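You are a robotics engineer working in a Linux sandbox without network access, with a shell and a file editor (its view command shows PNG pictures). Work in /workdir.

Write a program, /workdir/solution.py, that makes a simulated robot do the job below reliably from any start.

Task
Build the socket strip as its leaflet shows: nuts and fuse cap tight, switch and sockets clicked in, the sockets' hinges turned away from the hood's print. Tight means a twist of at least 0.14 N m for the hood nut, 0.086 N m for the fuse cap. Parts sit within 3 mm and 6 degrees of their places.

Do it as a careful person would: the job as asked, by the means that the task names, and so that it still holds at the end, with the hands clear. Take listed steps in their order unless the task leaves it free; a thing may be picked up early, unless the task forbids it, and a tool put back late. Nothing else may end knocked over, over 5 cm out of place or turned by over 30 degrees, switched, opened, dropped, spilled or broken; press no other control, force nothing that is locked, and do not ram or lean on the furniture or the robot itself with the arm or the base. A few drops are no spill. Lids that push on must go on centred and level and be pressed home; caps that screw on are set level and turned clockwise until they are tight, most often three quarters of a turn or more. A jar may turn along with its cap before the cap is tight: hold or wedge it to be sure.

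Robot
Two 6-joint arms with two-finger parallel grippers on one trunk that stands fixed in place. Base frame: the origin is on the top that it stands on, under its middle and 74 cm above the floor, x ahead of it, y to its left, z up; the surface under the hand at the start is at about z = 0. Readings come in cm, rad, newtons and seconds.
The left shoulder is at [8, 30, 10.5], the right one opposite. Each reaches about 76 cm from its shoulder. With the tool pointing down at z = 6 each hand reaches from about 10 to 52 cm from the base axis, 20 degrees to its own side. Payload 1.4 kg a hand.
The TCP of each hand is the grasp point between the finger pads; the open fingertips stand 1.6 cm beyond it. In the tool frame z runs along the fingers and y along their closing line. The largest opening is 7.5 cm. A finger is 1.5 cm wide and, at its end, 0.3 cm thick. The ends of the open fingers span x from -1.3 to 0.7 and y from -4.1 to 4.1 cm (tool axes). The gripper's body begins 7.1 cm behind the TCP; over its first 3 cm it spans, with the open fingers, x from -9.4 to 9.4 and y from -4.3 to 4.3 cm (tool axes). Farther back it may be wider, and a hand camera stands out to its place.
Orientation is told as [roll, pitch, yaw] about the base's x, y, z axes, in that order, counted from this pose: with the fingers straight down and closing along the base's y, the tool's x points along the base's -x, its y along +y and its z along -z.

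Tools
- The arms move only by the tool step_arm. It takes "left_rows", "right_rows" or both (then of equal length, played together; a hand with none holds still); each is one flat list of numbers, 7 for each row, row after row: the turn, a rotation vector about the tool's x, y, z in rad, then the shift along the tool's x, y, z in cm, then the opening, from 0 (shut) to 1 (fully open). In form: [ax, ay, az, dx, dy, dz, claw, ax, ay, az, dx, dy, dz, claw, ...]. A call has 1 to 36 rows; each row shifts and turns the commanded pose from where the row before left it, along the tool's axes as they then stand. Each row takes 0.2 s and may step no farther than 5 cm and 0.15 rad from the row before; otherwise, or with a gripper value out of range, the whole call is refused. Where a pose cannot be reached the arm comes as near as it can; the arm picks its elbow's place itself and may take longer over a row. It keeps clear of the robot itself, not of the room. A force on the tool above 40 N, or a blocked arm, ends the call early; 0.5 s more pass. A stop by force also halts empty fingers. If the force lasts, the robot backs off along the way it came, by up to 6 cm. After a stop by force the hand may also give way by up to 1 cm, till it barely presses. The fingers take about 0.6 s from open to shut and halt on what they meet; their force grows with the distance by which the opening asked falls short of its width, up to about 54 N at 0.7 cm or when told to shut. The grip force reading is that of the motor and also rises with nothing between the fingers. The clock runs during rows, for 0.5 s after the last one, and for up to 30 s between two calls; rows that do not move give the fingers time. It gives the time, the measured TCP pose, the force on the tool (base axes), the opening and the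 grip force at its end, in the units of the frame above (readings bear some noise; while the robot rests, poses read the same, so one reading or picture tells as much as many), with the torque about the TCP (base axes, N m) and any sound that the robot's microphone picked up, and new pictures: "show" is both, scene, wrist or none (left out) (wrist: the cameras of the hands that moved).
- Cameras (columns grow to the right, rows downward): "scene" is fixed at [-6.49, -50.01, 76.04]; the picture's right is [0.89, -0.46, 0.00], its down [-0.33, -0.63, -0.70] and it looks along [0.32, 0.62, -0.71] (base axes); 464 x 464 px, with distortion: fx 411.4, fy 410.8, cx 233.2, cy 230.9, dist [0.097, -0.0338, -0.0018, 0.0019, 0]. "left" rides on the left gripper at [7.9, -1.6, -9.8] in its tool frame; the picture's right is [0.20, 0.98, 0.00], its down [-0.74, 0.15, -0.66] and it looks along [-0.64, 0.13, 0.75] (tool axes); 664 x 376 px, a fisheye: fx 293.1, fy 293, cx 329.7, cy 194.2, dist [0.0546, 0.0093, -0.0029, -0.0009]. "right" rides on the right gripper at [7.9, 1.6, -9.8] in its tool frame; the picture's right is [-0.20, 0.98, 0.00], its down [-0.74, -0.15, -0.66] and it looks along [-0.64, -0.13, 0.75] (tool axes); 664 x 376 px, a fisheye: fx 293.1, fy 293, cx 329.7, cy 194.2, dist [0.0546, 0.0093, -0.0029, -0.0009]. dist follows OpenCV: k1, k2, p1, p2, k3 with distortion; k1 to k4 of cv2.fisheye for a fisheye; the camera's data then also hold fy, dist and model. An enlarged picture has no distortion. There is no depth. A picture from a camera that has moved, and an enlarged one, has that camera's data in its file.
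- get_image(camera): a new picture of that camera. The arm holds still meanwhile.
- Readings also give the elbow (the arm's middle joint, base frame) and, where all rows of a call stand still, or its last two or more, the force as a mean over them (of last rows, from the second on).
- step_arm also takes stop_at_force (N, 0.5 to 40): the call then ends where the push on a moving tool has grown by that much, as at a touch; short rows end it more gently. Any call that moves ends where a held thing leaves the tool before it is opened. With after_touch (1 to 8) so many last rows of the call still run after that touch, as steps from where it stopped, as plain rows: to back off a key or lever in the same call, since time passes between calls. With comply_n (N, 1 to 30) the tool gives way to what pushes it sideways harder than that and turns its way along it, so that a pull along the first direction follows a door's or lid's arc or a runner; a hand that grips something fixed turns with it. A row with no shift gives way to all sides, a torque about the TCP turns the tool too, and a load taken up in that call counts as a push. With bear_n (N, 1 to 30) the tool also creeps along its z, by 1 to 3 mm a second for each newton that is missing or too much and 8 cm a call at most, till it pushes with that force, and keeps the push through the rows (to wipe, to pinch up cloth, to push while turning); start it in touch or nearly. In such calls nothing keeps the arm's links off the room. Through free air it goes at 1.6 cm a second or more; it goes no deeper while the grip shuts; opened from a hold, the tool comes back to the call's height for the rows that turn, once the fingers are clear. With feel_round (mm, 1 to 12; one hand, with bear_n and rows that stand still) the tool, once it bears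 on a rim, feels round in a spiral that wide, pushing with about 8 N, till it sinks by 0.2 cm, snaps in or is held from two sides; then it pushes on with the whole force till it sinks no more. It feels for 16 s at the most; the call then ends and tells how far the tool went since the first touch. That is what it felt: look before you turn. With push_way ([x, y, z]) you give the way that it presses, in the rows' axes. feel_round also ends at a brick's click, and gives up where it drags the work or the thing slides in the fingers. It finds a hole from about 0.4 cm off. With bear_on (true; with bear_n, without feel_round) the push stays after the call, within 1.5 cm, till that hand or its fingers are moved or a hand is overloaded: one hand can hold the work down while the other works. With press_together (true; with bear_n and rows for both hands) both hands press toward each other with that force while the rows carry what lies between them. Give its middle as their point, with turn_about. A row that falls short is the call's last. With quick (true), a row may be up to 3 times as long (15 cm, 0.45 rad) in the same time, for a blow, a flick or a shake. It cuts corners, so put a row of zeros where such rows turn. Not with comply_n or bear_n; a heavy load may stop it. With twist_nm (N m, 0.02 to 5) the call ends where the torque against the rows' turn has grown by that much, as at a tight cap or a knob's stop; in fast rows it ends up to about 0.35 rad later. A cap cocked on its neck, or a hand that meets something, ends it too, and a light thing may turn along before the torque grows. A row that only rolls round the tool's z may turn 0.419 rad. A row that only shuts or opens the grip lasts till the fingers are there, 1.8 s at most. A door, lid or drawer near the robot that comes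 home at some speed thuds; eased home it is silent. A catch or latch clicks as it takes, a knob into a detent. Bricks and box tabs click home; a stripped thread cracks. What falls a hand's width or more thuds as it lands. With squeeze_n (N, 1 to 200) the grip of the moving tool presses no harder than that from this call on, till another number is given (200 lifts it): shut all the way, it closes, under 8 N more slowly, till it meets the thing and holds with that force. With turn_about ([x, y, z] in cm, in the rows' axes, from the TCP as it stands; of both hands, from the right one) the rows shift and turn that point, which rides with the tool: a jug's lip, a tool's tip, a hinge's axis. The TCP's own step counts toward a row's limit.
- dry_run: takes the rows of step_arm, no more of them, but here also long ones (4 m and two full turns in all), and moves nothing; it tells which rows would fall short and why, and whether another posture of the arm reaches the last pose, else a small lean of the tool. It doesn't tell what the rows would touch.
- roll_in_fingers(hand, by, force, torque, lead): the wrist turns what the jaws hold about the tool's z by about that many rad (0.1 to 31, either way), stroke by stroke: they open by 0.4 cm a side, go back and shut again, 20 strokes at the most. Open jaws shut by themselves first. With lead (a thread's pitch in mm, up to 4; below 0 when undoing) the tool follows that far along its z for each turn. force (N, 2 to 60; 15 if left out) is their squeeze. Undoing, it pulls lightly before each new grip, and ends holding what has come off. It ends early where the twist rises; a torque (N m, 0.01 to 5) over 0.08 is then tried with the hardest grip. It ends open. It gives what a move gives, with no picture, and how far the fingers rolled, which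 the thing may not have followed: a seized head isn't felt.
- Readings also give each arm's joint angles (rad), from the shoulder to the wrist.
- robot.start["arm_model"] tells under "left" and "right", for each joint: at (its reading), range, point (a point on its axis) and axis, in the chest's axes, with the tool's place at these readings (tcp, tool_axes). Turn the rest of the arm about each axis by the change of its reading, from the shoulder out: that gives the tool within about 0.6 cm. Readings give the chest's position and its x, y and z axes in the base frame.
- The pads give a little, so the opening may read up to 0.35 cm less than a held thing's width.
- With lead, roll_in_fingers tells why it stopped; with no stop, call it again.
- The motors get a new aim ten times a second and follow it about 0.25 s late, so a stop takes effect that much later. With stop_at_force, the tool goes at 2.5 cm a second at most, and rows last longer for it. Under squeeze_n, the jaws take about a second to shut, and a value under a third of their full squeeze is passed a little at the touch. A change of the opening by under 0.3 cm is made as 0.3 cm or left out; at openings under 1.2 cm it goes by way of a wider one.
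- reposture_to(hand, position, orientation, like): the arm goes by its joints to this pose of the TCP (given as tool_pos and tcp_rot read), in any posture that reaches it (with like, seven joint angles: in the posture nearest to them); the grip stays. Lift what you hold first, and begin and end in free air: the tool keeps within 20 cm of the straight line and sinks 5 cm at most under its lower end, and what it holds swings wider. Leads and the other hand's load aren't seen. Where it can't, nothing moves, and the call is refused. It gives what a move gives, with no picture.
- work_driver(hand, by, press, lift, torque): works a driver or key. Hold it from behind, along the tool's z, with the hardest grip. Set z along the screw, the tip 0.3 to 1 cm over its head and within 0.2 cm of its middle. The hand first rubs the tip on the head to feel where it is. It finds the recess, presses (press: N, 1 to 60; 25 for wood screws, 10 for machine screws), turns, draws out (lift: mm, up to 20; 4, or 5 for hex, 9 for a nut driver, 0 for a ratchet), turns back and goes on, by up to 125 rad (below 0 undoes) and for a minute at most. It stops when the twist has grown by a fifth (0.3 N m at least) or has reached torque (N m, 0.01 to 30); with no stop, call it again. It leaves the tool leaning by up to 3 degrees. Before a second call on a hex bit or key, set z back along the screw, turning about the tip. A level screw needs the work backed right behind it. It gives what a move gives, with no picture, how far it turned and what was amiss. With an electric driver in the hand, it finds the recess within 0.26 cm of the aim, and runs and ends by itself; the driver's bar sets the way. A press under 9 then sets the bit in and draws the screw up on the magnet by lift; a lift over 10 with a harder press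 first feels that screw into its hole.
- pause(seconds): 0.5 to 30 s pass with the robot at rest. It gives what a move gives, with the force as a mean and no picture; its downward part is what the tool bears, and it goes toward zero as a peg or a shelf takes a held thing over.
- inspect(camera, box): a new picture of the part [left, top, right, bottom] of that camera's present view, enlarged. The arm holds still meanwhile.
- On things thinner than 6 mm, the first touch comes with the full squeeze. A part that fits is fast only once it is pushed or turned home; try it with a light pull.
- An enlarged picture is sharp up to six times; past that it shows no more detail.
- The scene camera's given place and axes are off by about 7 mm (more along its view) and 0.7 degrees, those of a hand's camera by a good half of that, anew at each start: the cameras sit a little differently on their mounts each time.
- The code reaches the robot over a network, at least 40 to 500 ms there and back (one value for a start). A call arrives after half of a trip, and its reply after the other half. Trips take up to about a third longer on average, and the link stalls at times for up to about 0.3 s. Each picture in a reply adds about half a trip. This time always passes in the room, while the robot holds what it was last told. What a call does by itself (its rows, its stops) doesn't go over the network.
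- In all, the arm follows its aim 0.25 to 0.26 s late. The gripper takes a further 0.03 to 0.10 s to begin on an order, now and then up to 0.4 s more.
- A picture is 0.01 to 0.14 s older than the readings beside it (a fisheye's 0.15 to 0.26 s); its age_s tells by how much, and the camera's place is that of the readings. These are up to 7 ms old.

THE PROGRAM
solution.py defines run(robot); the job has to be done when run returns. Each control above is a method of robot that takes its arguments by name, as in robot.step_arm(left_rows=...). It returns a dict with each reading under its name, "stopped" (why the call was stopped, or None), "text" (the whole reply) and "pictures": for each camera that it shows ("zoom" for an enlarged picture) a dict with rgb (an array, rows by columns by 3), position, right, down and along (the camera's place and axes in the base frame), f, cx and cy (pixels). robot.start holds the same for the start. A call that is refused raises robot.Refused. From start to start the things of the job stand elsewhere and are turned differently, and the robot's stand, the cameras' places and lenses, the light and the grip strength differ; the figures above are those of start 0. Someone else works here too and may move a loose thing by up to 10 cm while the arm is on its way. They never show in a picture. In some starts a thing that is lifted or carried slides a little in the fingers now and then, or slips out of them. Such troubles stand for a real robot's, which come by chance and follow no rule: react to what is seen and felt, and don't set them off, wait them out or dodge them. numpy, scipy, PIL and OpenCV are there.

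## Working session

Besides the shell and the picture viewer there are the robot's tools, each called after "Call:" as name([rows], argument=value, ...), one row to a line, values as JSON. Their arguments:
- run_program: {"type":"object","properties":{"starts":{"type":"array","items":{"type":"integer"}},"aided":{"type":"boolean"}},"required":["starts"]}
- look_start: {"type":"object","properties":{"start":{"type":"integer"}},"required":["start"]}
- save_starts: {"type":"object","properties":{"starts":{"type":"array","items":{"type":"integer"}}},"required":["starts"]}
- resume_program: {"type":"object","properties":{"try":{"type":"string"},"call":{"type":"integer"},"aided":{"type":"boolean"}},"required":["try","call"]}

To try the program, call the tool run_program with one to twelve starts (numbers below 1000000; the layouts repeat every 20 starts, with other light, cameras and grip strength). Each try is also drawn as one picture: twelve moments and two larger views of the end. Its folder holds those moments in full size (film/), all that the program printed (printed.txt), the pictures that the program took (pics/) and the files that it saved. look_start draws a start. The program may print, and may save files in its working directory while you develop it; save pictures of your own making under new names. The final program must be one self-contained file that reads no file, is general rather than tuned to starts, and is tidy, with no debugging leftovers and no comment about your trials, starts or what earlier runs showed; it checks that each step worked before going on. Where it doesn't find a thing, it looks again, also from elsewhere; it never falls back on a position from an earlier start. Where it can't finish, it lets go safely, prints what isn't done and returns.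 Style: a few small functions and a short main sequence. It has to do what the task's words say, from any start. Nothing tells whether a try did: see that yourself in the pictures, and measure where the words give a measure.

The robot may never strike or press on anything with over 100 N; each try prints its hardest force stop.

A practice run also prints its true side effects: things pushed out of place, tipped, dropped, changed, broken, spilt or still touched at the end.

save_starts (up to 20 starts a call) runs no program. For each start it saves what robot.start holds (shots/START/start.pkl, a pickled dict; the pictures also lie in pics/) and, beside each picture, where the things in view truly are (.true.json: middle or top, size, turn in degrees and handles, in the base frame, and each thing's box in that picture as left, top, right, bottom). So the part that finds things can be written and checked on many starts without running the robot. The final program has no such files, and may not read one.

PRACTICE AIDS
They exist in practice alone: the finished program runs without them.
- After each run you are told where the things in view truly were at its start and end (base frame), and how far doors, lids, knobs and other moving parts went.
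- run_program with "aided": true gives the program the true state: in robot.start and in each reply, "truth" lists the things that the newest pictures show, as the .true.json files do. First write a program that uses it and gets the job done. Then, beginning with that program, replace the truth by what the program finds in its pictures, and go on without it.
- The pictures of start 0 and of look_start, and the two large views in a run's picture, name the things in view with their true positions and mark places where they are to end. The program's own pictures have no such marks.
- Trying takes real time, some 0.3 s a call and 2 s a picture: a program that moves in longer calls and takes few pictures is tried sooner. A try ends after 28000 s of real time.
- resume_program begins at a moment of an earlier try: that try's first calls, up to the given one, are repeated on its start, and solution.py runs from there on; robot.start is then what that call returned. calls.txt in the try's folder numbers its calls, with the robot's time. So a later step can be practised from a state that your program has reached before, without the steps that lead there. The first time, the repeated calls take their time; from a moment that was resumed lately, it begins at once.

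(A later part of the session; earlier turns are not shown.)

```bash
cd /workdir && cat src/j_plan.py src/k_search.py src/l_work.py
```

```text
# ---------------------------------------------------------------- choosing an arm and a grip

# In a part's frame: where the fingertips go, which way the tool faces, and the part's width between the fingers.
Hold = namedtuple("Hold", "tips yaw width")
HOLDS = {
    "bar": [Hold((0, 0, 0.3), yaw, 0.6) for yaw in (0, 180)],
    "gland": [Hold((-2.05, 0, 0.7), 0, 2.77), Hold((-1.5, 0, 0.75), 180, 2.77)],
    "block": [Hold((0, 0, 0.85), yaw, 1.8 if yaw % 180 else 3.8) for yaw in range(0, 360, 90)],
    "hood": [Hold((0, 0, 1.6), yaw, 6) for yaw in (0, 180)],
    "nut": [Hold((0, 0, 0.3), yaw, 2.14) for yaw in range(0, 360, 20)],
    "fuse": [Hold((0, 0, 2.1), yaw, 0.6) for yaw in range(0, 360, 30)],
    "cap": [Hold((0, 0, 0.6), yaw, 1.94) for yaw in range(0, 360, 30)],
    "switch": [Hold((0, 0, 1.35), yaw, 3.3) for yaw in (0, 180)],
    "socket": [Hold((0, 0, 3.07), yaw, 4.35) for yaw in (90, 270)],
}
TILTS, LEANS = (0, 10, 20, 30, 40, -10, -20, -30, -38), (0, 8, -8, 16, -16)
STEEP = (47, 54, -47, -54)  # the tilts that stand a tipped part up again
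Grip = namedtuple("Grip", "cost arm hold tilt lean gape goal", defaults=[0, 0, None, None])


def tool_for(hold, tilt=0, lean=0):
    """The tool's pose in the part's frame, tilted about the fingers' closing line and leaned to a side."""
    rise = np.abs(np.sin(np.radians([tilt, lean]))) @ [0.5, hold.width / 3 * (hold.tips[2] < 1)]
    return shift(z=rise) @ pointing(hold.tips, hold.yaw, tilt) @ spin(x=lean) @ shift(z=-FINGERTIP)


def holding(part, grip):
    """The tool's pose once the fingers are shut. Only a bar is narrow enough to follow their lean."""
    return tool_for(grip.hold, grip.tilt, 0 if part.kind == "bar" else grip.lean)


def clearance(scene, part, tool, width):
    """The gap, up to 1 cm, between the hand and everything but the part."""
    hand = hand_shape(round(width, 1))
    gap = min(1, 3 * apply(tool, hand.points)[:, 2].min())
    for other in scene.obstacles(but=part):
        if other.shape.gap(apply(inv(other.frame), tool[None, :3, 3]), 17) < 17:
            gap = other.shape.gap(apply(inv(other.frame) @ tool, hand.wire), gap)
            gap = hand.gap(apply(inv(tool) @ other.frame, other.shape.points), gap)
    return gap


def trunk_gap(tool, width):
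    """About how far the hand, taken as a few balls, stays from the trunk."""
    finger = [(-0.6, -0.3, -0.9, 1), (0.3, 2.2, -5.4, -0.2), (-6.2, 0.6, -4.6, 1.3)]
    balls = np.array([(-6.8, 0, -11.3, 3.8), (9.1, 0, -9.9, 2),
                      *((x, side * (width / 2 + y), z, radius) for x, y, z, radius in finger for side in (-1, 1))])
    return (TRUNK.distance(apply(tool, balls[:, :3])) - balls[:, 3]).min()


def risk(scene, arm, part, tool, width, rise=2.5):
    """How undesirable it is to have the hand there and rise from there: infinite if it cannot be."""
    room = arm.room(tool)
    room = min(room, arm.room(shift(z=rise) @ tool)) if room > 0 else 0
    gap = clearance(scene, part, tool, width) if room > ROOM / 2 else -1
    if gap < -0.4:
        return np.inf
    angles = arm.solve(tool)
    snags = sum(np.exp(-norm(angles - snag) ** 2 / 0.15) for snag in arm.snags)
    cramped = max(2.5 - min(trunk_gap(tool, width), trunk_gap(arm.chain.tool(angles), width)), 0)
    return 0.15 / room + 10 * (1 - gap) ** 3 + 20 * snags + (2 * cramped ** 2 if cramped < 4 else np.inf)


def ranked(grips):
    return sorted((grip for grip in grips if grip.cost < np.inf), key=lambda grip: grip.cost)


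def leaning(grips):
    return [grip._replace(cost=grip.cost + (lean / 5) ** 2, lean=lean) for grip in grips for lean in LEANS]


def taking(scene, part, start, grips, most=8):
    """The best of the grips that can be had with the part at the start; among others the fingers open less."""
    found = []
    for grip in ranked(grips):
        if len(found) >= most and grip.cost > found[most - 1].cost:
            break
        for spare, extra in ((1.4, 0), (0.7, 2)):
            gape = min(grip.hold.width + spare, WIDEST)
            cost = risk(scene, grip.arm, part, start @ tool_for(grip.hold, grip.tilt, grip.lean), gape, 1.8)
            found = ranked([*found, grip._replace(cost=grip.cost + cost + extra, gape=gape)])
            if cost < 3:
                break
    return found[:most]


def leaving(scene, part, grip, goals):
    """The grip with the best of the goals for it to leave the part at."""
    costs = [risk(scene, grip.arm, part, goal @ holding(part, grip), grip.hold.width + 0.3) for goal in goals]
    return grip._replace(cost=grip.cost + min(costs), goal=goals[np.argmin(costs)])


def seating_grips(scene, part):
    """The grips with which the part can be brought to the mouth of its seat: upright, unless the part is round."""
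    mouth = shift(z=FITS[part.kind].entry) @ scene.strip.frame @ part.seat
    goals = [mouth @ spin(z=turn) for turn in range(0, 360, part.symmetry or 30)]
    holds, grips, tilts = HOLDS[part.kind], [], STEEP if part is scene.fuse and part.is_tipped else TILTS[:3]
    for arm, tilt in itertools.product(scene.arms, [0] if part.symmetry else tilts):
        if part.symmetry:
            grips += [leaving(scene, part, Grip(0, arm, hold), goals) for hold in holds]
        elif part.kind == "fuse" or len(yaw_span(arm, apply(mouth, (0, 0, 0.5)))) > 12:
            grip = leaving(scene, part, Grip((tilt / 8) ** 2, arm, holds[0], tilt), goals)
            grips += [grip._replace(hold=hold, goal=grip.goal @ spin(z=-hold.yaw)) for hold in holds]
    return ranked(grips)


def yaw_span(arm, point):
    """The longest run of headings, clockwise in steps of 10 degrees, in which the hand can stand over a point."""
    runs = itertools.groupby(range(360, -361, -10), lambda yaw: arm.room(pointing(point, yaw)) > 0.08)
    return max((list(yaws) for fine, yaws in runs if fine), key=len, default=[])


def free_places(scene, part):
    """Poses on the open table between the arms and the strip where the part would have room."""
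    x, y = scene.strip.frame[:2, 3]
    spots = itertools.product(np.arange(17, x + 13, 2.0), np.arange(y - 28, y + 28, 2.0))
    places = [shift(*spot) @ spin(z=turn) for spot in spots for turn in range(0, 360, 30)]
    outline = part.shape.points * [1, 1, 0] if part.is_long else disc(part.radius, [0], MAT, sides=8).points
    outline = np.vstack([outline * share + [0, 0, 0.2] for share in (0, 0.3, 0.6, 1)])[::1 + len(outline) // 20]
    points = np.array([apply(place, outline) for place in places])
    room = np.full(len(places), 2.5)
    for other in scene.obstacles(but=part):
        local = apply(inv(other.frame), points)
        outside = np.maximum(other.low - local, local - other.high)[..., :2]
        room = np.minimum(room, norm(np.maximum(outside, 0), axis=2).min(1))
    return [place for place, gap in zip(places, room) if gap >= max(np.sort(room)[-200], 1)]


def freedom(arm, tool):
    """A quick measure, up to 0.3, of the room that the joints and the trunk leave the hand."""
    room = min(arm.room(tool), 0.3)
    return min(room, trunk_gap(tool, 4) / 10) if room > 0 and tool[0, 3] < 30 else room


def relay_grips(scene, part, seating):
    """Grips that bring the part to a free place from which a seating grip can take it."""
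    holds, tilts, drop = HOLDS[part.kind], TILTS, shift()
    if part.is_tipped:
        holds = [Hold(part.centre, yaw, (part.high - part.low)[0 if yaw % 180 else 1]) for yaw in range(0, 360, 90)]
        holds, tilts, drop = [hold for hold in holds if hold.width < WIDEST], TILTS + STEEP, shift(z=0.7)
    grips = [Grip((tilt / 15) ** 2, arm, hold, tilt) for arm in scene.arms for hold in holds for tilt in tilts]
    seating = [grip for grip in seating if grip.cost < seating[0].cost + 2][:None if part.symmetry else 1]
    places, found = free_places(scene, part), []
    ease = [max(freedom(grip.arm, place @ tool_for(grip.hold, grip.tilt)) for grip in seating) for place in places]
    for grip in taking(scene, part, part.frame, leaning(grips), 24):
        turn = spin(z=0 if part.symmetry else -grip.hold.yaw)  # a round part is taken again from the same side
        tool = turn @ holding(part, grip)
        merit = [min(room, freedom(grip.arm, place @ tool)) - 0.002 * norm((place - part.frame)[:2, 3])
                 for place, room in zip(places, ease)]
        goals = [places[index] for index in np.argsort(merit)[-12:]]
        goals = [goal for goal in goals if any(then.cost < seating[0].cost + 3 for then in taking(scene, part, goal, seating, 1))]
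        found += [leaving(scene, part, grip, [drop @ goal @ turn for goal in goals])] if goals else []
    return ranked(found)


def load_gap(arm, angles):
    """How far the load stays from the middle of the robot's pole and arms."""
    if not arm.load:
        return np.inf
    robot = np.vstack([arm.chain.spine(angles)[:24], arm.partner.spine, POLE])
    local = apply(inv(arm.tool_at(angles) @ arm.grip), robot)
    return norm(local - np.clip(local, arm.load.low, arm.load.high), axis=1).min()


def can_reach(arm, tool, opening):
    """Whether the arm and its load can get to a pose without meeting the robot, which judges by the fingers as they are."""
    park(arm.partner)
    with contextlib.suppress(Failure):
        if not arm.load and trunk_gap(tool, WIDEST) < 3 and abs(arm.opening - opening) > 0.3:
            get_clear(arm)
            set_fingers(arm, opening)
        route = way_to(arm, tool)
        return all(load_gap(arm, angles) >= min(load_gap(arm, arm.read) - 0.5, 8) for angles in route) and arm.allows(route)


def grip_options(scene, part):
    """Grips for a part, the best first, and whether they can seat it; if not, they have a free place as their goal."""
    seating = seating_grips(scene, part)
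    direct = taking(scene, part, part.frame, leaning(seating) if part.kind == "bar" else seating)
    easy = [grip for grip in direct if grip.cost < seating[0].cost + 6]
    yield from ((grip, True) for grip in easy)
    options = [(grip.cost, grip, True) for grip in direct[len(easy):]]
    if seating and part is not scene.fuse:
        options += [(grip.cost + seating[0].cost + 3, grip, False) for grip in relay_grips(scene, part, seating)]
    yield from (option[1:] for option in sorted(options, key=lambda option: option[0]))


def choose_grip(scene, part):
    for grip, direct in grip_options(scene, part):
        if can_reach(grip.arm, part.frame @ tool_for(grip.hold, grip.tilt, grip.lean), grip.gape):
            return grip, direct
    raise Failure(f"no hand can take the {part.name}")
# ---------------------------------------------------------------- finding things

# The order in which parts are looked for: those that could be taken for others come first.
SEARCH_ORDER = ["hood", "socket", "switch", "block", "cap", "holder", "bar", "gland", "nut"]
WORK_AREA = (-26, 2.5, 0), np.array([26, 34.5])  # its middle, from the leaflet's foot, and half its size
EYE_HEIGHT = 26


def viewpoints(scene, points, earlier, arms):
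    """Arms and tool poses for looking at points on the table: the best first, and not as pictures were taken before."""
    middle, options = np.mean(points, axis=0) * [1, 1, 0], []
    for arm, yaw, tilt, side in itertools.product(arms, range(0, 360, 20), (-15, 0, 15, 30, 45), (-0.45, 0, 0.45)):
        tool = pointing((0, 0, 0), yaw, tilt)
        ray = (tool @ arm.mount)[:3, :3] @ (side, -0.45, 1)
        tool = shift(*middle + EYE_HEIGHT * ray / ray[2] - (tool @ arm.mount)[:3, 3]) @ tool
        tool = shift(z=max(CRUISE + 1 - lowest(arm, tool), 0)) @ tool
        if arm.room(tool) > ROOM and norm((tool[:3, 3] - arm.chain.foot)[:2]) > 21:
            across, down, depth = apply(inv(tool @ arm.mount), points).T
            angles, hidden = arm.solve(tool), arm.load is not None and arm.load.kind == "hood" and not side
            cost = 25 * (1 - (ray[2] / norm(ray)) ** 4) + 12 * np.hypot(across / depth, 1.8 * (down / depth + 0.45)).max()
            cost += sum(15 * max(1 - norm(angles - picture.read), 0) for picture in earlier if picture.arm is arm)
            cost += 2 * norm(angles - arm.read) + 50 * (hidden or load_gap(arm, angles) < 9)
            options.append((cost, arm, tool))
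    return [option[1:] for option in sorted(options, key=lambda option: option[0])]


def view(scene, points, earlier=(), arms=None):
    """A list with a wide picture of points on the table; it is empty if no hand can get there."""
    arms = arms or [arm for arm in scene.arms if arm.load] or scene.arms
    for arm, tool in viewpoints(scene, points, earlier, arms)[:12]:
        if clearance(scene, arm.load, tool, WIDEST) == 1 and can_reach(arm, tool, WIDEST):
            if not arm.load:
                arm.opening = WIDEST
            with contextlib.suppress(Failure):
                travel(arm, tool)
            return [arm.picture(apply(arm.tool @ arm.mount, (0, 0, 10)), 1000)]
    return []


def search(scene, part, hints=()):
    """Look for a part where it was or seems to be, then all over the work area; returns the pictures that this took."""
    part = scene.holder if part is scene.fuse and not part.fallen else part
    near = [] if part.frame is None else [part.ends(part.frame)] * 3
    pictures, least = [], GOOD if part is scene.strip else SURE
    for points in near + [[spot] for spot in [*hints, *scene.spots * 2]]:
        for _ in range(3):
            latest = view(scene, points, pictures)
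            pictures += latest
            fit = latest and scene.spot(latest, part, np.mean(points, axis=0), 18, closely=not part.is_long)
            if not fit or fit.quality < least - 0.12:
                break
            if fit.quality > least and clarity(latest[0], part, fit.frame) > 0.1:
                scene.place(part, fit.frame, pictures[-2:])
                return pictures
            points = part.ends(fit.frame)
    raise Failure(f"the {part.name} is not to be seen")


def find_workplace(scene, pictures):
    """The workplace reaches from the yellow line on the base's right to the wooden foot of the leaflet behind it."""
    x, y = scene.strip.frame[:2, 3]
    ahead, right = level_grid((x + 10, y - 14), (x + 36, y + 14), 0), level_grid((x - 15, y - 44), (x + 15, y - 18), 0)
    wood, yellow = likeness(pictures, ahead, WOOD).mean(0), likeness(pictures, right, YELLOW).mean(1)
    rise = wood[GRID:] - wood[:-GRID]
    if min(rise.max(), yellow.max()) < 0.08:
        raise Failure("the bounds of the workplace are not to be seen")
    scene.set_workplace(shift(ahead[0, rise.argmax(), 0] + 0.2, right[yellow.argmax(), 0, 1] + 31.1))


def find_part(scene, pictures, part):
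    """Find a part in pictures of the work area. Black ones, which look like shadows, always get a closer look."""
    middle, reach = apply(scene.workplace, WORK_AREA[0]), WORK_AREA[1]
    fit = scene.spot(pictures, part, middle, reach)
    if fit.quality > SURE and SIGNS[part.name][0] != BLACK:
        return scene.place(part, fit.frame, pictures)
    frames = [fit.frame] if fit.quality > FAIR else []
    frames += [tries[0] for _, tries in likely_places(pictures, part, middle[:2], reach, scene.obstacles(but=part))[:4]]
    search(scene, part, [apply(frame, part.centre) for frame in frames])


def survey(scene):
    """Find the base, look over the work area round it and note where the parts are."""
    scene.arms[0].reset_aims()
    for arm in scene.arms:
        park(arm)
        if not any(find_fingers(arm.picture(arm.tool[:3, 3], radius)) for radius in (5.6, 7, 4.8)):
            raise Failure(f"the {arm.hand} camera does not show its fingers")
    scene.spots = [(32, y, 0) for y in (20, 5, 35, -10, 50, -25)]
    pictures = search(scene, scene.strip)
    rows = [[(x, y, 0) for x in (-18, -2, 14)][::way] for y, way in ((28, 1), (10, -1), (-8, 1), (-26, -1))]
    scene.spots = list(scene.strip.frame[:3, 3] + np.vstack(rows))
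    for count, spot in enumerate(scene.spots[::-1]):
        pictures += view(scene, [spot], arms=scene.arms[1:] if count < 3 else scene.arms)
    scene.place(scene.strip, scene.strip.frame, pictures)
    find_workplace(scene, pictures)
    for part in (part for kind in SEARCH_ORDER for part in scene.parts if part.kind == kind):
        find_part(scene, pictures, part)
    for picture in pictures:
        picture.update()
    find_workplace(scene, pictures)


def confirm(scene, arm, part, least):
    """Look closely at a part under the hand and correct its place; returns whether it was seen there."""
    in_holder = part is scene.fuse and not part.fallen and part.frame[2, 3] < 1
    part = scene.holder if in_holder else part
    picture = arm.picture(part.middle, max(part.radius + 1.5, 4.5))
    if part.fallen:
        fit = scene.match(picture, part.body, leeway(0.6, 6))
        if fit.quality > least:
            part.lie(fit.frame, picture.eye)
        if part.fallen:
            return fit.quality > least
    scene.calibration.forget(part, 0.4, 4)
    fit = scene.match(picture, part.body, scene.calibration.expect(picture, part)[1])
    if part.frame[2, 3] < 0.2 and part.radius < 4:
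        rival = scene.spot([picture], part, part.middle, 2.5)
        if rival.quality > max(fit.quality + 0.015, least) and not part.is_near(rival.frame, 0.5, 10):
            fit, part.frame = rival, flat(rival.frame)
    if fit.quality > least:
        scene.measure(picture, part, FAIR)
        scene.make_room(part)
    if in_holder:
        scene.fuse.frame = part.frame @ shift(z=0.4)
    return fit.quality > least
# ---------------------------------------------------------------- picking and placing

SQUEEZE = {"fuse": 15, "hood": 30}
HARDEST = 200


def in_fingers(arm, along, turn):
    """The covariance of the load's pose: it can slide along the pads and turn about the closing line."""
    back = np.kron(np.eye(2), arm.grip[:3, :3].T)
    return back @ leeway([along, 0.07, 0.6 * along], [0.2 + 0.25 * turn, turn, 0.5 + 0.25 * turn]) @ back.T


def measure_load(scene, picture, along, turn):
    """Fit the part in the hand; a good fit corrects the grip."""
    arm = picture.arm
    fit = scene.match(picture, Body(arm.load.shape, picture.tool @ arm.grip), in_fingers(arm, along, turn))
    if fit.quality > GOOD:
        arm.grip = inv(picture.tool) @ fit.frame
    return fit.quality > GOOD


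def look_at_load(scene, arm):
    """Find how the load lies in the fingers, even if it has slid."""
    part = arm.load
    picture = arm.picture(apply(arm.tool @ arm.grip, (part.low + part.high) / 2), max(part.radius + 1.5, 4))
    return measure_load(scene, picture, 0.2, 1) or measure_load(scene, picture, 0.6, 10)


def grasp(arm, tool, width, squeeze):
    """Bring the open fingers round something that is so wide, and close them."""
    move(arm, shift(z=0.25) @ tool)
    settle(arm, tool, 0.12, 2)
    if norm((arm.tool - tool)[:3, 3] * [1, 1, 0.7]) > 0.5:
        arm.snags.append(arm.read)
        raise Failure(f"the {arm.hand} hand does not get to its grip")
    arm.play([arm.read])
    set_fingers(arm, 0, squeeze_n=squeeze)
    if abs(arm.width + 0.05 - width) > 0.4:
        set_fingers(arm, min(max(width, arm.width) + 1, WIDEST))
        raise Failure(f"the {arm.hand} fingers missed their grip")


def reach_for(scene, part, grip, least):
    """Bring the open hand over a part; returns whether that is seen where it was thought to be."""
    before, tool = part.frame, tool_for(grip.hold, grip.tilt, grip.lean)
    grip.arm.opening = grip.gape
    travel(grip.arm, raised(grip.arm, part.frame @ tool, apply(part.frame, part.shape.points)[:, 2].max() + 1))
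    for _ in range(3):
        expected = inv(grip.arm.tool) @ part.frame
        if not confirm(scene, grip.arm, part, least):
            search(scene, part)
            return False
        if norm((inv(grip.arm.tool) @ part.frame - expected)[:3, 3]) < 0.5:
            break
    return part.is_near(before, 1.5, 12)


def pick(scene, part, grip):
    arm = grip.arm
    grasp(arm, part.frame @ tool_for(grip.hold, grip.tilt, grip.lean), grip.hold.width, SQUEEZE.get(part.kind, 45))
    # The pads centre the part; the rest is as the hand has met it.
    ideal, met = inv(holding(part, grip)), inv(arm.tool) @ part.frame
    along, _, down = apply(met, grip.hold.tips) - apply(ideal, grip.hold.tips)
    arm.load, arm.grip, part.fallen = part, shift(along, 0, down) @ ideal, False
    if part.frame[2, 3] > 0.2:
        ease_up(arm, 2)
    travel(arm, raised(arm, arm.tool))
    if not look_at_load(scene, arm):
        raise Failure(f"the {part.name} is not to be seen in the fingers")


def release(arm):
    """Open the fingers a little round the load."""
    part = arm.load
    part.frame, arm.load = arm.tool @ arm.grip, None
    arm.play([arm.read])
    set_fingers(arm, WIDEST if part.kind == "hood" else max(arm.width + 0.8, 1.3))


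def let_go(arm):
    """Release the load and draw the fingers off it."""
    part = arm.load
    release(arm)
    ease_up(arm, apply(part.frame, part.shape.points)[:, 2].max() - lowest(arm, arm.tool) + 0.8)


def put_down(scene, arm, place):
    part = arm.load
    travel(arm, shift(z=1) @ place @ inv(arm.grip))
    arm.play(shaking(straight(arm, arm.tool, shift(z=-0.15) @ place @ inv(arm.grip), 0.2), 1.2, 0.6))
    let_go(arm)
    part.frame = flat(part.frame)


def set_aside(scene, arm):
    put_down(scene, arm, max(free_places(scene, arm.load), key=lambda place: freedom(arm, place @ inv(arm.grip))))


def fetch(scene, part):
    """Take the part in a grip that can seat it, by way of a free place if need be; returns the arm."""
    least = SURE
    for _ in range(7):
        for arm in scene.arms:
            if arm.load is part:
                return arm
        grip, direct = choose_grip(scene, part)
        if direct:
            part.seat = inv(scene.strip.frame) @ shift(z=-FITS[part.kind].entry) @ grip.goal
        if not reach_for(scene, part, grip, least if part.frame[2, 3] < 0.2 or part is scene.fuse else FAIR):
            least = GOOD
            continue
        pick(scene, part, grip)
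        if not direct:
            put_down(scene, grip.arm, grip.goal)
    raise Failure(f"the {part.name} cannot be brought to hand")
```

```bash
cd /workdir && cat src/m_fit.py src/n_fasten.py src/o_main.py
```

```text
# ---------------------------------------------------------------- bringing parts into their seats

# Heights over the seat at which a part first meets it and at which it comes to rest, and the spacing of trial spots.
# A part with a square foot goes in with one corner first: that corner, its dips in degrees and how far inside it starts.
Fitting = namedtuple("Fitting", "entry rest spacing corner dips insets", defaults=[(0, 0)] * 3)
FITS = {
    "bar": Fitting(0.58, 0, 0),
    "gland": Fitting(1.8, 0, 0.06, (0.13, 1.29), (12, 8), (0.14, 0.25)),
    "block": Fitting(0.5, 0.1, 0.06, (0.9, 1.9), (10, 5), (0.25, 0.25)),
    "hood": Fitting(1.9, 0, 0.1),
    "nut": Fitting(1.7, 0.6, 0.06),
    "fuse": Fitting(2.63, 1.2, 0.035),
    "cap": Fitting(0.76, 0.55, 0.035),
    "switch": Fitting(1.78, 0.7, 0.06, (0.98, 1.39), (8, 6), (0.25, 0.25)),
    "socket": Fitting(1.33, 0.2, 0.035),
}


def seat_picture(scene, arm, part):
    return arm.picture(apply(scene.strip.frame @ part.seat, (0, 0, 0.5 + FITS[part.kind].entry)),
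                       min(max(part.radius + 2, 6), 12))


def look_at_seat(scene, arm, part, least=FAINT):
    """A picture of a part's seat, and where that is."""
    picture = seat_picture(scene, arm, part)
    scene.calibration.forget(scene.strip, 0.4, 2)
    strip = scene.measure(picture, scene.strip, least)
    if strip.quality < least:
        raise Failure("the strip is not where it was")
    return picture, strip.frame @ part.seat


def sight(scene, arm, least=FAINT):
    """Look at the load and the strip together; returns where the load's seat is."""
    picture, goal = look_at_seat(scene, arm, arm.load, least)
    if not measure_load(scene, picture, 0.1, 0.7):
        look_at_load(scene, arm)
    return goal


def seating(scene, arm, part, heights):
    """Look for a part that was let go at these heights over its seat; returns the seat and its pose from there."""
    picture, goal = look_at_seat(scene, arm, part)
    spread = leeway([0.23, 0.2, 0.23], 3) if part.symmetry else leeway([0.05, 0.05, 0.23], 1)
    fit = best(scene.match(picture, Body(part.shape, goal @ shift(z=z)), spread) for z in heights)
    if fit.quality < FAIR:
        part.frame, part.entered = flat(goal), False
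        raise Failure(f"the {part.name} is not to be seen at its seat")
    part.frame = fit.frame
    return goal, inv(goal) @ fit.frame


def trace(arm, goal, tool, places, step=0.1, size=1.2):
    """Shake the tool along a line of places; they are shifts of its pose in the goal's frame."""
    places = np.array(places, float)
    way = [np.linspace(a, b, 2 + int(norm(b - a) / step))[1:] for a, b in zip(places, places[1:])]
    arm.play(shaking([arm.solve(goal @ shift(*place) @ tool) for place in np.vstack(way)], size, size))


def near_side(scene, arm):
    """The direction across the strip toward an arm."""
    across, middle = scene.strip.frame[:3, 1], scene.strip.frame[:3, 3]
    return across * np.sign(across @ (arm.chain.foot - middle))


def approach(scene, arm):
    """Carry the load to its seat. A socket's pins need more height; the hood stays aside, as it would hide the strip."""
    part = arm.load
    over = shift(z=FITS[part.kind].entry + (1.8 if part.kind == "socket" else 1)) @ scene.strip.frame @ part.seat @ inv(arm.grip)
    if part.kind == "hood":
        over = raised(arm, shift(*8 * near_side(scene, arm)) @ over, 6.7)
    travel(arm, over)


def hover(scene, arm):
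    """Bring the load over its seat; returns where that is. In doubt, the strip is looked for from higher up."""
    approach(scene, arm)
    with contextlib.suppress(Failure):
        return sight(scene, arm, FAIR if arm.load.kind == "socket" else GOOD)
    search(scene, scene.strip)
    approach(scene, arm)
    return sight(scene, arm)


def offset(arm, goal):
    """Where the load is from its goal."""
    return (inv(goal) @ arm.tool @ arm.grip)[:3, 3]


def level_way(top, bottom):
    return [shift(z=z) for z in [top] * 4 + list(np.linspace(top, bottom, max(8, int((top - bottom) / 0.17))))]


def corner_way(fit, sides):
    """Poses over the seat: a corner dips in, slides into the mouth's corner, and the part comes upright."""
    keys = np.array([(-1, 0.35, 1), (-1, -0.3, 1), (0.5, -0.35, 1), (0.6, -0.65, 0), (0.3, -0.75, 0)])
    corner, insets, dips = np.multiply(sides, [fit.corner, fit.insets, fit.dips])
    way = []
    for share in [0] * 5 + list(np.linspace(0, 4, 30)):
        inset, z, dip = (np.interp(share, range(5), column) for column in keys.T)
        way.append(shift(*corner + inset * insets, fit.entry + z) @ spin(-dip * dips[1], dip * dips[0]) @ shift(*-corner))
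    return way


def corner_ways(scene, arm, goal):
    """The ways in with a corner first for which the hand has room, the best first."""
    part, fit = arm.load, FITS[arm.load.kind]
    ways = [corner_way(fit, sides) for sides in itertools.product((1, -1), repeat=2)]
    costs = [risk(scene, arm, part, goal @ shift(z=0.15) @ way[12] @ inv(arm.grip), arm.width) for way in ways]
    upright = level_way(fit.entry + 0.4, fit.entry - 0.75)
    return [ways[index] for index in np.argsort(costs) if costs[index] < np.inf] or [upright]


def peck(arm, goal, spot, way):
    """Follow a way down on a spot of the goal with the load; returns where it has got to."""
    arm.play(shaking([arm.solve(goal @ shift(*spot) @ frame @ inv(arm.grip)) for frame in way], 1.8, 1.3))
    return offset(arm, goal)


def spiral(count, spacing):
    return spacing * np.sqrt(count) * np.array([np.cos(2.4 * count), np.sin(2.4 * count)])


def sunk(fit):
    """How far below its first touch a part is surely in the mouth of its seat."""
    return min(0.6 * (fit.entry - fit.rest), 0.33)


def tip_in(scene, arm, goal):
    """Get a square foot into the mouth of its seat, one corner first; returns where the seat is."""
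    fit, ways = FITS[arm.load.kind], corner_ways(scene, arm, goal)
    for tries in range(8):
        peck(arm, goal, spiral(tries // 2, fit.spacing), ways[tries % len(ways)])
        goal = sight(scene, arm)
        if offset(arm, goal)[2] < fit.entry - sunk(fit):
            return goal
    raise Failure(f"the {arm.load.name} does not enter its seat")


def tap_round(arm, goal, spots, drop):
    """Tap spot after spot with the load; returns whether it went down by the drop into the mouth of its seat."""
    fit, bias = FITS[arm.load.kind], np.zeros(2)
    for tries, spot in enumerate(spots):
        top = max(offset(arm, goal)[2], fit.entry + 0.4)
        *landed, height = peck(arm, goal, spot - bias, level_way(top, fit.entry - max(drop + 0.45, 0.75)))
        if height < fit.entry - drop:
            return True
        bias += np.clip(landed - spot, -0.2, 0.2) / (tries + 1.5)
    return False


def sight_in_touch(scene, arm):
    """Where the seat is, seen with the load on its rim; that height corrects the distance, which is seen poorly."""
    goal = sight(scene, arm)
    ray, error = (arm.tool @ arm.mount - arm.tool @ arm.grip)[:3, 3], offset(arm, goal)[2] - FITS[arm.load.kind].entry
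    return shift(*ray / ray[2] * error * (abs(error) < 0.45)) @ goal


def tap_in(scene, arm, goal):
    """Get the load into the mouth of its seat; returns where that is.

    The cap drops so little that it first touches beside the mouth, to have a height to compare with."""
    fit = FITS[arm.load.kind]
    if tap_round(arm, goal, [np.array([0.2 * (arm.load.kind == "cap"), 0])], 0.53):
        return goal
    for turn in range(6):
        goal = sight_in_touch(scene, arm)
        if tap_round(arm, goal, [spiral(6 * turn + count, fit.spacing * count / 5) for count in range(6)], sunk(fit)):
            return goal
    raise Failure(f"the {arm.load.name} does not enter its seat")


def sink(arm, goal):
    """Work the load down from the mouth of its seat; returns whether it got to where it comes to rest."""
    fit, misses = FITS[arm.load.kind], 0
    place = offset(arm, goal)
    while place[2] > fit.rest + 0.2 and misses < 10:
        way = level_way(place[2] + 0.3 * (misses > 0), max(place[2] - 0.7, fit.rest - 0.4))
        reached = peck(arm, goal, place[:2] + spiral(misses, fit.spacing), way)
        place, misses = (reached, 0) if reached[2] < max(place[2] - 0.25, fit.rest + 0.2) else (place, misses + 1)
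    return not misses


def insert(scene, arm):
    """Bring the load from wherever it is into its seat, and as far down as it will go."""
    goal = (tip_in if any(FITS[arm.load.kind].dips) else tap_in)(scene, arm, hover(scene, arm))
    if arm.load.kind != "cap":
        sink(arm, goal)
# ---------------------------------------------------------------- the ways in which parts are fitted

TWIST = 0.2  # N m at which a nut or the cap is left
SNAP_FORCES = (37, 41, 45)
PRESS_POINTS = {"switch": (0, -0.3, 2.42), "socket": (0, 0, 3.73)}  # the switch's is on the rocker's low half


def sweep(arm, goal, tool, x):
    """Push a bar from side to side between the open fingers, so that its ends pass over their slots."""
    set_fingers(arm, 1.0)
    trace(arm, goal, tool, [(x, y, 0) for y in (0, 0.6, -0.6, 0.6, 0)], 0.12)


def nudge(arm, goal, tool, push):
    """Draw a bar along by the push with a light grip, and sweep it."""
    x = (inv(goal) @ arm.tool)[0, 3] - tool[0, 3]
    set_fingers(arm, 0, squeeze_n=6)
    trace(arm, goal, tool, [(x, 0, 0), (x + push, 0, 0)], 0.08)
    sweep(arm, goal, tool, x + push - 0.15 * np.sign(push))


def bar_rest(scene, arm, part, goal, tool):
    """Look at a bar from where both its ends show; returns its seat, its pose from there and which ends are up."""
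    ease_up(arm, 1.4)
    arm.opening = 3.5
    move(arm, goal @ shift(z=1.6) @ tool @ shift(1.5))
    picture, goal = look_at_seat(scene, arm, part)
    fits, lift = {}, FITS["bar"].entry
    for low, high in itertools.product((0, 1), repeat=2):
        frame = goal @ shift(z=lift * (low + high) / 2) @ pose(turn=(0, lift * (low - high) / (2 * part.high[0]), 0))
        fits[low, high] = scene.match(picture, Body(part.shape, frame), leeway([0.23, 0.15, 0.05], [2, 0.25, 1]))
    ends = max(fits, key=lambda ends: fits[ends].quality)
    if fits[ends].quality < FAIR:
        part.frame = flat(goal)
        raise Failure(f"the {part.name} is not to be seen at its seat")
    part.frame = fits[ends].frame
    return goal, inv(goal) @ part.frame, ends


def lay_bar(scene, arm, part):
    """Set a bar on its slots and nudge it till its own weight drops it in, one end after the other."""
    goal, near = hover(scene, arm), np.sign(arm.grip[0, 0])
    held = inv(arm.grip)
    tool = pointing((held[0, 3], 0, 0.85 + FINGERTIP), heading(held @ DOWN))
    x, touch = -0.3 * near, held[2, 3] + FITS["bar"].entry - tool[2, 3]
    trace(arm, goal, tool, [(x, 0, touch + 1), (x, 0, touch + 0.4), (x, 0, touch - 0.1)], 0.07, 1.6)
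    arm.load, part.frame = None, goal
    sweep(arm, goal, tool, x)
    push = 0.8 * near
    for _ in range(8):
        nudge(arm, goal, tool, push)
        goal, off, (low, high) = bar_rest(scene, arm, part, goal, tool)
        if not low and not high and norm(off[:2, 3]) < 0.2:
            return ease_up(arm, 1)
        push = 0.55 * (low - high) - off[0, 3] if low != high else -0.4 * np.sign(off[0, 3]) - off[0, 3]
        arm.opening = 1.3
        trace(arm, goal, tool, [(0, off[1, 3], z) for z in (1.6, 1, 0)], 0.15)
    raise Failure(f"the {part.name} does not drop into its slots")


def check_home(scene, arm, part, height):
    _, off = seating(scene, arm, part, [0, 0.5])
    if norm(off[:2, 3]) > 0.3 or off[2, 3] > height:
        raise Failure(f"the {part.name} has not gone home")


def set_in(scene, arm, part):
    """Fit a part that its own weight takes home."""
    insert(scene, arm)
    let_go(arm)
    check_home(scene, arm, part, 0.3)


def lower_hood(scene, arm):
    """Bring the hood over the studs and down into the base's rim; returns whether it got there."""
    goal, fit = hover(scene, arm), FITS["hood"]
    move(arm, raised(arm, goal @ inv(arm.grip), 6.4))
    trace(arm, goal, inv(arm.grip), [(0, 0, 6), (0, 0, fit.entry + 0.5)], 0.3)
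    spots = [spiral(max(count - 1, 0), fit.spacing) for count in range(8)]
    return tap_round(arm, goal, spots, sunk(fit)) and sink(arm, goal)


def hood_is_down(scene, picture, part):
    """Whether the hood, seen from the side, stands upright and as deep in the base's rim as it should."""
    hood = best(scene.match(picture, Body(part.shape, part.frame @ shift(z=z)), leeway([0.5, 0.5, 0.3], [3, 1, 2]))
                for z in (0, 0.5))
    base = Body(scene.strip.shape, hood.frame @ shift(z=-0.3) @ inv(part.seat))
    height = 0.3 - scan(picture, base, [picture.fingers, Body(part.shape, hood.frame)], 2, 0.6)[2, 3]
    return hood.quality > FAIR and height < 0.3 and abs(hood.frame[2, 1]) < np.radians(2.2)


def set_hood(scene, arm, part):
    """Fit the hood and look at both its ends; if it rides on the rim, it is taken off again."""
    if not any(lower_hood(scene, arm) for _ in range(4)):
        raise Failure("the hood does not go down")
    let_go(arm)
    scene.strip.frame = flat(part.frame @ inv(part.seat))
    part.frame, (x, y, _) = scene.strip.frame @ part.seat, near_side(scene, arm)
    travel(arm, raised(arm, pointing(part.middle + [6 * x, 6 * y, 0], np.degrees(np.arctan2(-y, -x)), 15), 10.5))
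    if not all(hood_is_down(scene, arm.picture(apply(part.frame, (end, 0, 1.7)), 6.5), part) for end in both(12)):
        fetch(scene, part)
        raise Failure("the hood rides on the base's rim")


def start_in(scene, arm, part):
    """Leave the part in its seat to be fastened, unless it is there from an earlier attempt."""
    if not part.entered:
        insert(scene, arm)
        if norm(offset(arm, sight(scene, arm))[:2]) > 0.65:
            raise Failure(f"the {part.name} has gone down beside its seat")
        let_go(arm)
        part.entered = True


def come_over(arm, tool):
    if norm((arm.tool - tool)[:2, 3]) > 2:
        travel(arm, tool)


def drop_fuse(scene, arm, part):
    start_in(scene, arm, part)
    part.shape = fuse_shape(side=(70, 70, 70), top=(128, 128, 128))
    come_over(arm, scene.strip.frame @ part.seat @ shift(z=2.5) @ inv(arm.grip))
    check_home(scene, arm, part, 0.6)


def stroke(arm, point, width, yaws):
    """Grip a knob at the point and turn it through the yaws, pressing down so that the strip cannot turn along.

    Returns after how many degrees the twist rose, if it did."""
    now = np.mean(yaws) + wrap(heading(arm.tool @ DOWN) - np.mean(yaws))
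    back = np.linspace(now, yaws[0], 2 + int(abs(now - yaws[0]) / 8))
    arm.play([arm.solve(pointing(point, yaw)) for yaw in back] + shaking([arm.solve(pointing(point, yaws[0]))] * 5, 1.8, 0.6))
    set_fingers(arm, 0, squeeze_n=HARDEST)
    if abs(arm.width + 0.1 - width) > 0.4:
        raise Failure("the fingers missed the knob")
    route = [pushing(arm, arm.solve(pointing(point, yaw)), 22) for yaw in yaws]
    arm.play(route[:1] * 2)
    stopped = not arm.play(route, twist_nm=TWIST)
    arm.play([arm.read])
    set_fingers(arm, width + 1.2)
    return abs(wrap(yaws[0] - heading(arm.tool @ DOWN))) if stopped else np.inf


def screw_on(scene, arm, part):
    """Fit a nut or the cap: it is tight when it is down and the twist rises again at once in a slow stroke."""
    width, stopped = HOLDS[part.kind][0].width, False
    start_in(scene, arm, part)
    arm.opening = width + 1.2
    over = apply(scene.strip.frame @ part.seat, (0, 0, 2.6 + FINGERTIP))
    come_over(arm, pointing(over, yaw_span(arm, over)[1]))
    for count in range(24):
        if stopped or count % 4 == 0:
            goal, off = seating(scene, arm, part, [0, 0.4])
            point = apply(goal, (0, 0, 0.7 + FINGERTIP))
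            first, *_, last = yaw_span(arm, point)
        slowly = stopped and (off[2, 3] < 0.3 or count > 5)
        yaws = np.arange(50, -50, -3) + (first + last) / 2 if slowly else np.arange(first, last, -7.5)
        turned = stroke(arm, point, width, yaws)
        if slowly and turned < 30:
            return ease_up(arm, 2)
        stopped = turned < np.inf
    raise Failure(f"the {part.name} does not get tight")


def snap_in(scene, arm, part):
    """Press a part home with the shut fingertips on its top, till it is heard to snap."""
    start_in(scene, arm, part)
    tool = pointing(np.add(PRESS_POINTS[part.kind], (0, 0, FINGERTIP)), heading(inv(arm.grip) @ DOWN))
    come_over(arm, scene.strip.frame @ part.seat @ shift(z=1.5) @ tool)
    goal, off = seating(scene, arm, part, [0.1, 0.6])
    set_fingers(arm, 0, squeeze_n=15)
    for force in SNAP_FORCES:
        trace(arm, goal, tool, [(0, 0, off[2, 3] + z) for z in (0.9, 0.5, -0.25)])
        press(arm, force)
        ease_up(arm, 0.9)
        if arm.snaps + arm.partner.snaps > sum(each.kind in PRESS_POINTS for each in scene.seated):
            return
    raise Failure(f"the {part.name} does not click in")


FITTERS = {"bar": lay_bar, "gland": set_in, "block": set_in, "hood": set_hood, "nut": screw_on, "fuse": drop_fuse,
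           "cap": screw_on, "switch": snap_in, "socket": snap_in}
# ---------------------------------------------------------------- the job


def take_stock(scene, part, anew):
    """After a mishap: get the hands clear and find the strip and a lost part; to begin anew, the part is put down."""
    hints = []
    for arm in scene.arms:
        if arm.load and part.entered:
            release(arm)
        elif arm.load and arm.width < HOLDS[part.kind][0].width / 3:
            part.frame, arm.load, hints = None, None, [arm.tool[:3, 3] * [1, 1, 0]] * 2
        get_clear(arm)
    search(scene, scene.strip)
    part.fallen |= part.frame is None or (part in scene.lying() and part.frame[2, 3] < 0.2)
    if part.frame is None:
        search(scene, part, hints)
    for arm in scene.arms:
        if not arm.load:
            park(arm)
        elif anew and part is not scene.fuse:
            set_aside(scene, arm)


def mount(scene, part):
    arm = None
    for attempt in range(5):
        try:
            if attempt:
                take_stock(scene, part, anew=attempt > 1)
            arm = arm if part.entered else fetch(scene, part)
            FITTERS[part.kind](scene, arm, part)
            return scene.seat(part)
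        except (Failure, scene.robot.Refused) as failure:
            print(f"{part.name}: {failure}")
    raise Failure(f"the {part.name} could not be fitted")


def withdraw(scene):
    """Put down whatever is still held and fold the arms up."""
    for arm in scene.arms:
        with contextlib.suppress(Failure, scene.robot.Refused):
            if arm.load and arm.load.entered:
                release(arm)
            get_clear(arm)
            if arm.load:
                set_aside(scene, arm)
            park(arm)


def run(robot):
    scene = Scene(robot)
    try:
        survey(scene)
        for part in scene.kit:
            mount(scene, part)
        print("The socket strip is built.")
    except (Failure, robot.Refused) as failure:
        print(f"Stopped: {failure}. Not fitted:", ", ".join(part.name for part in scene.kit if part not in scene.seated))
    withdraw(scene)
```

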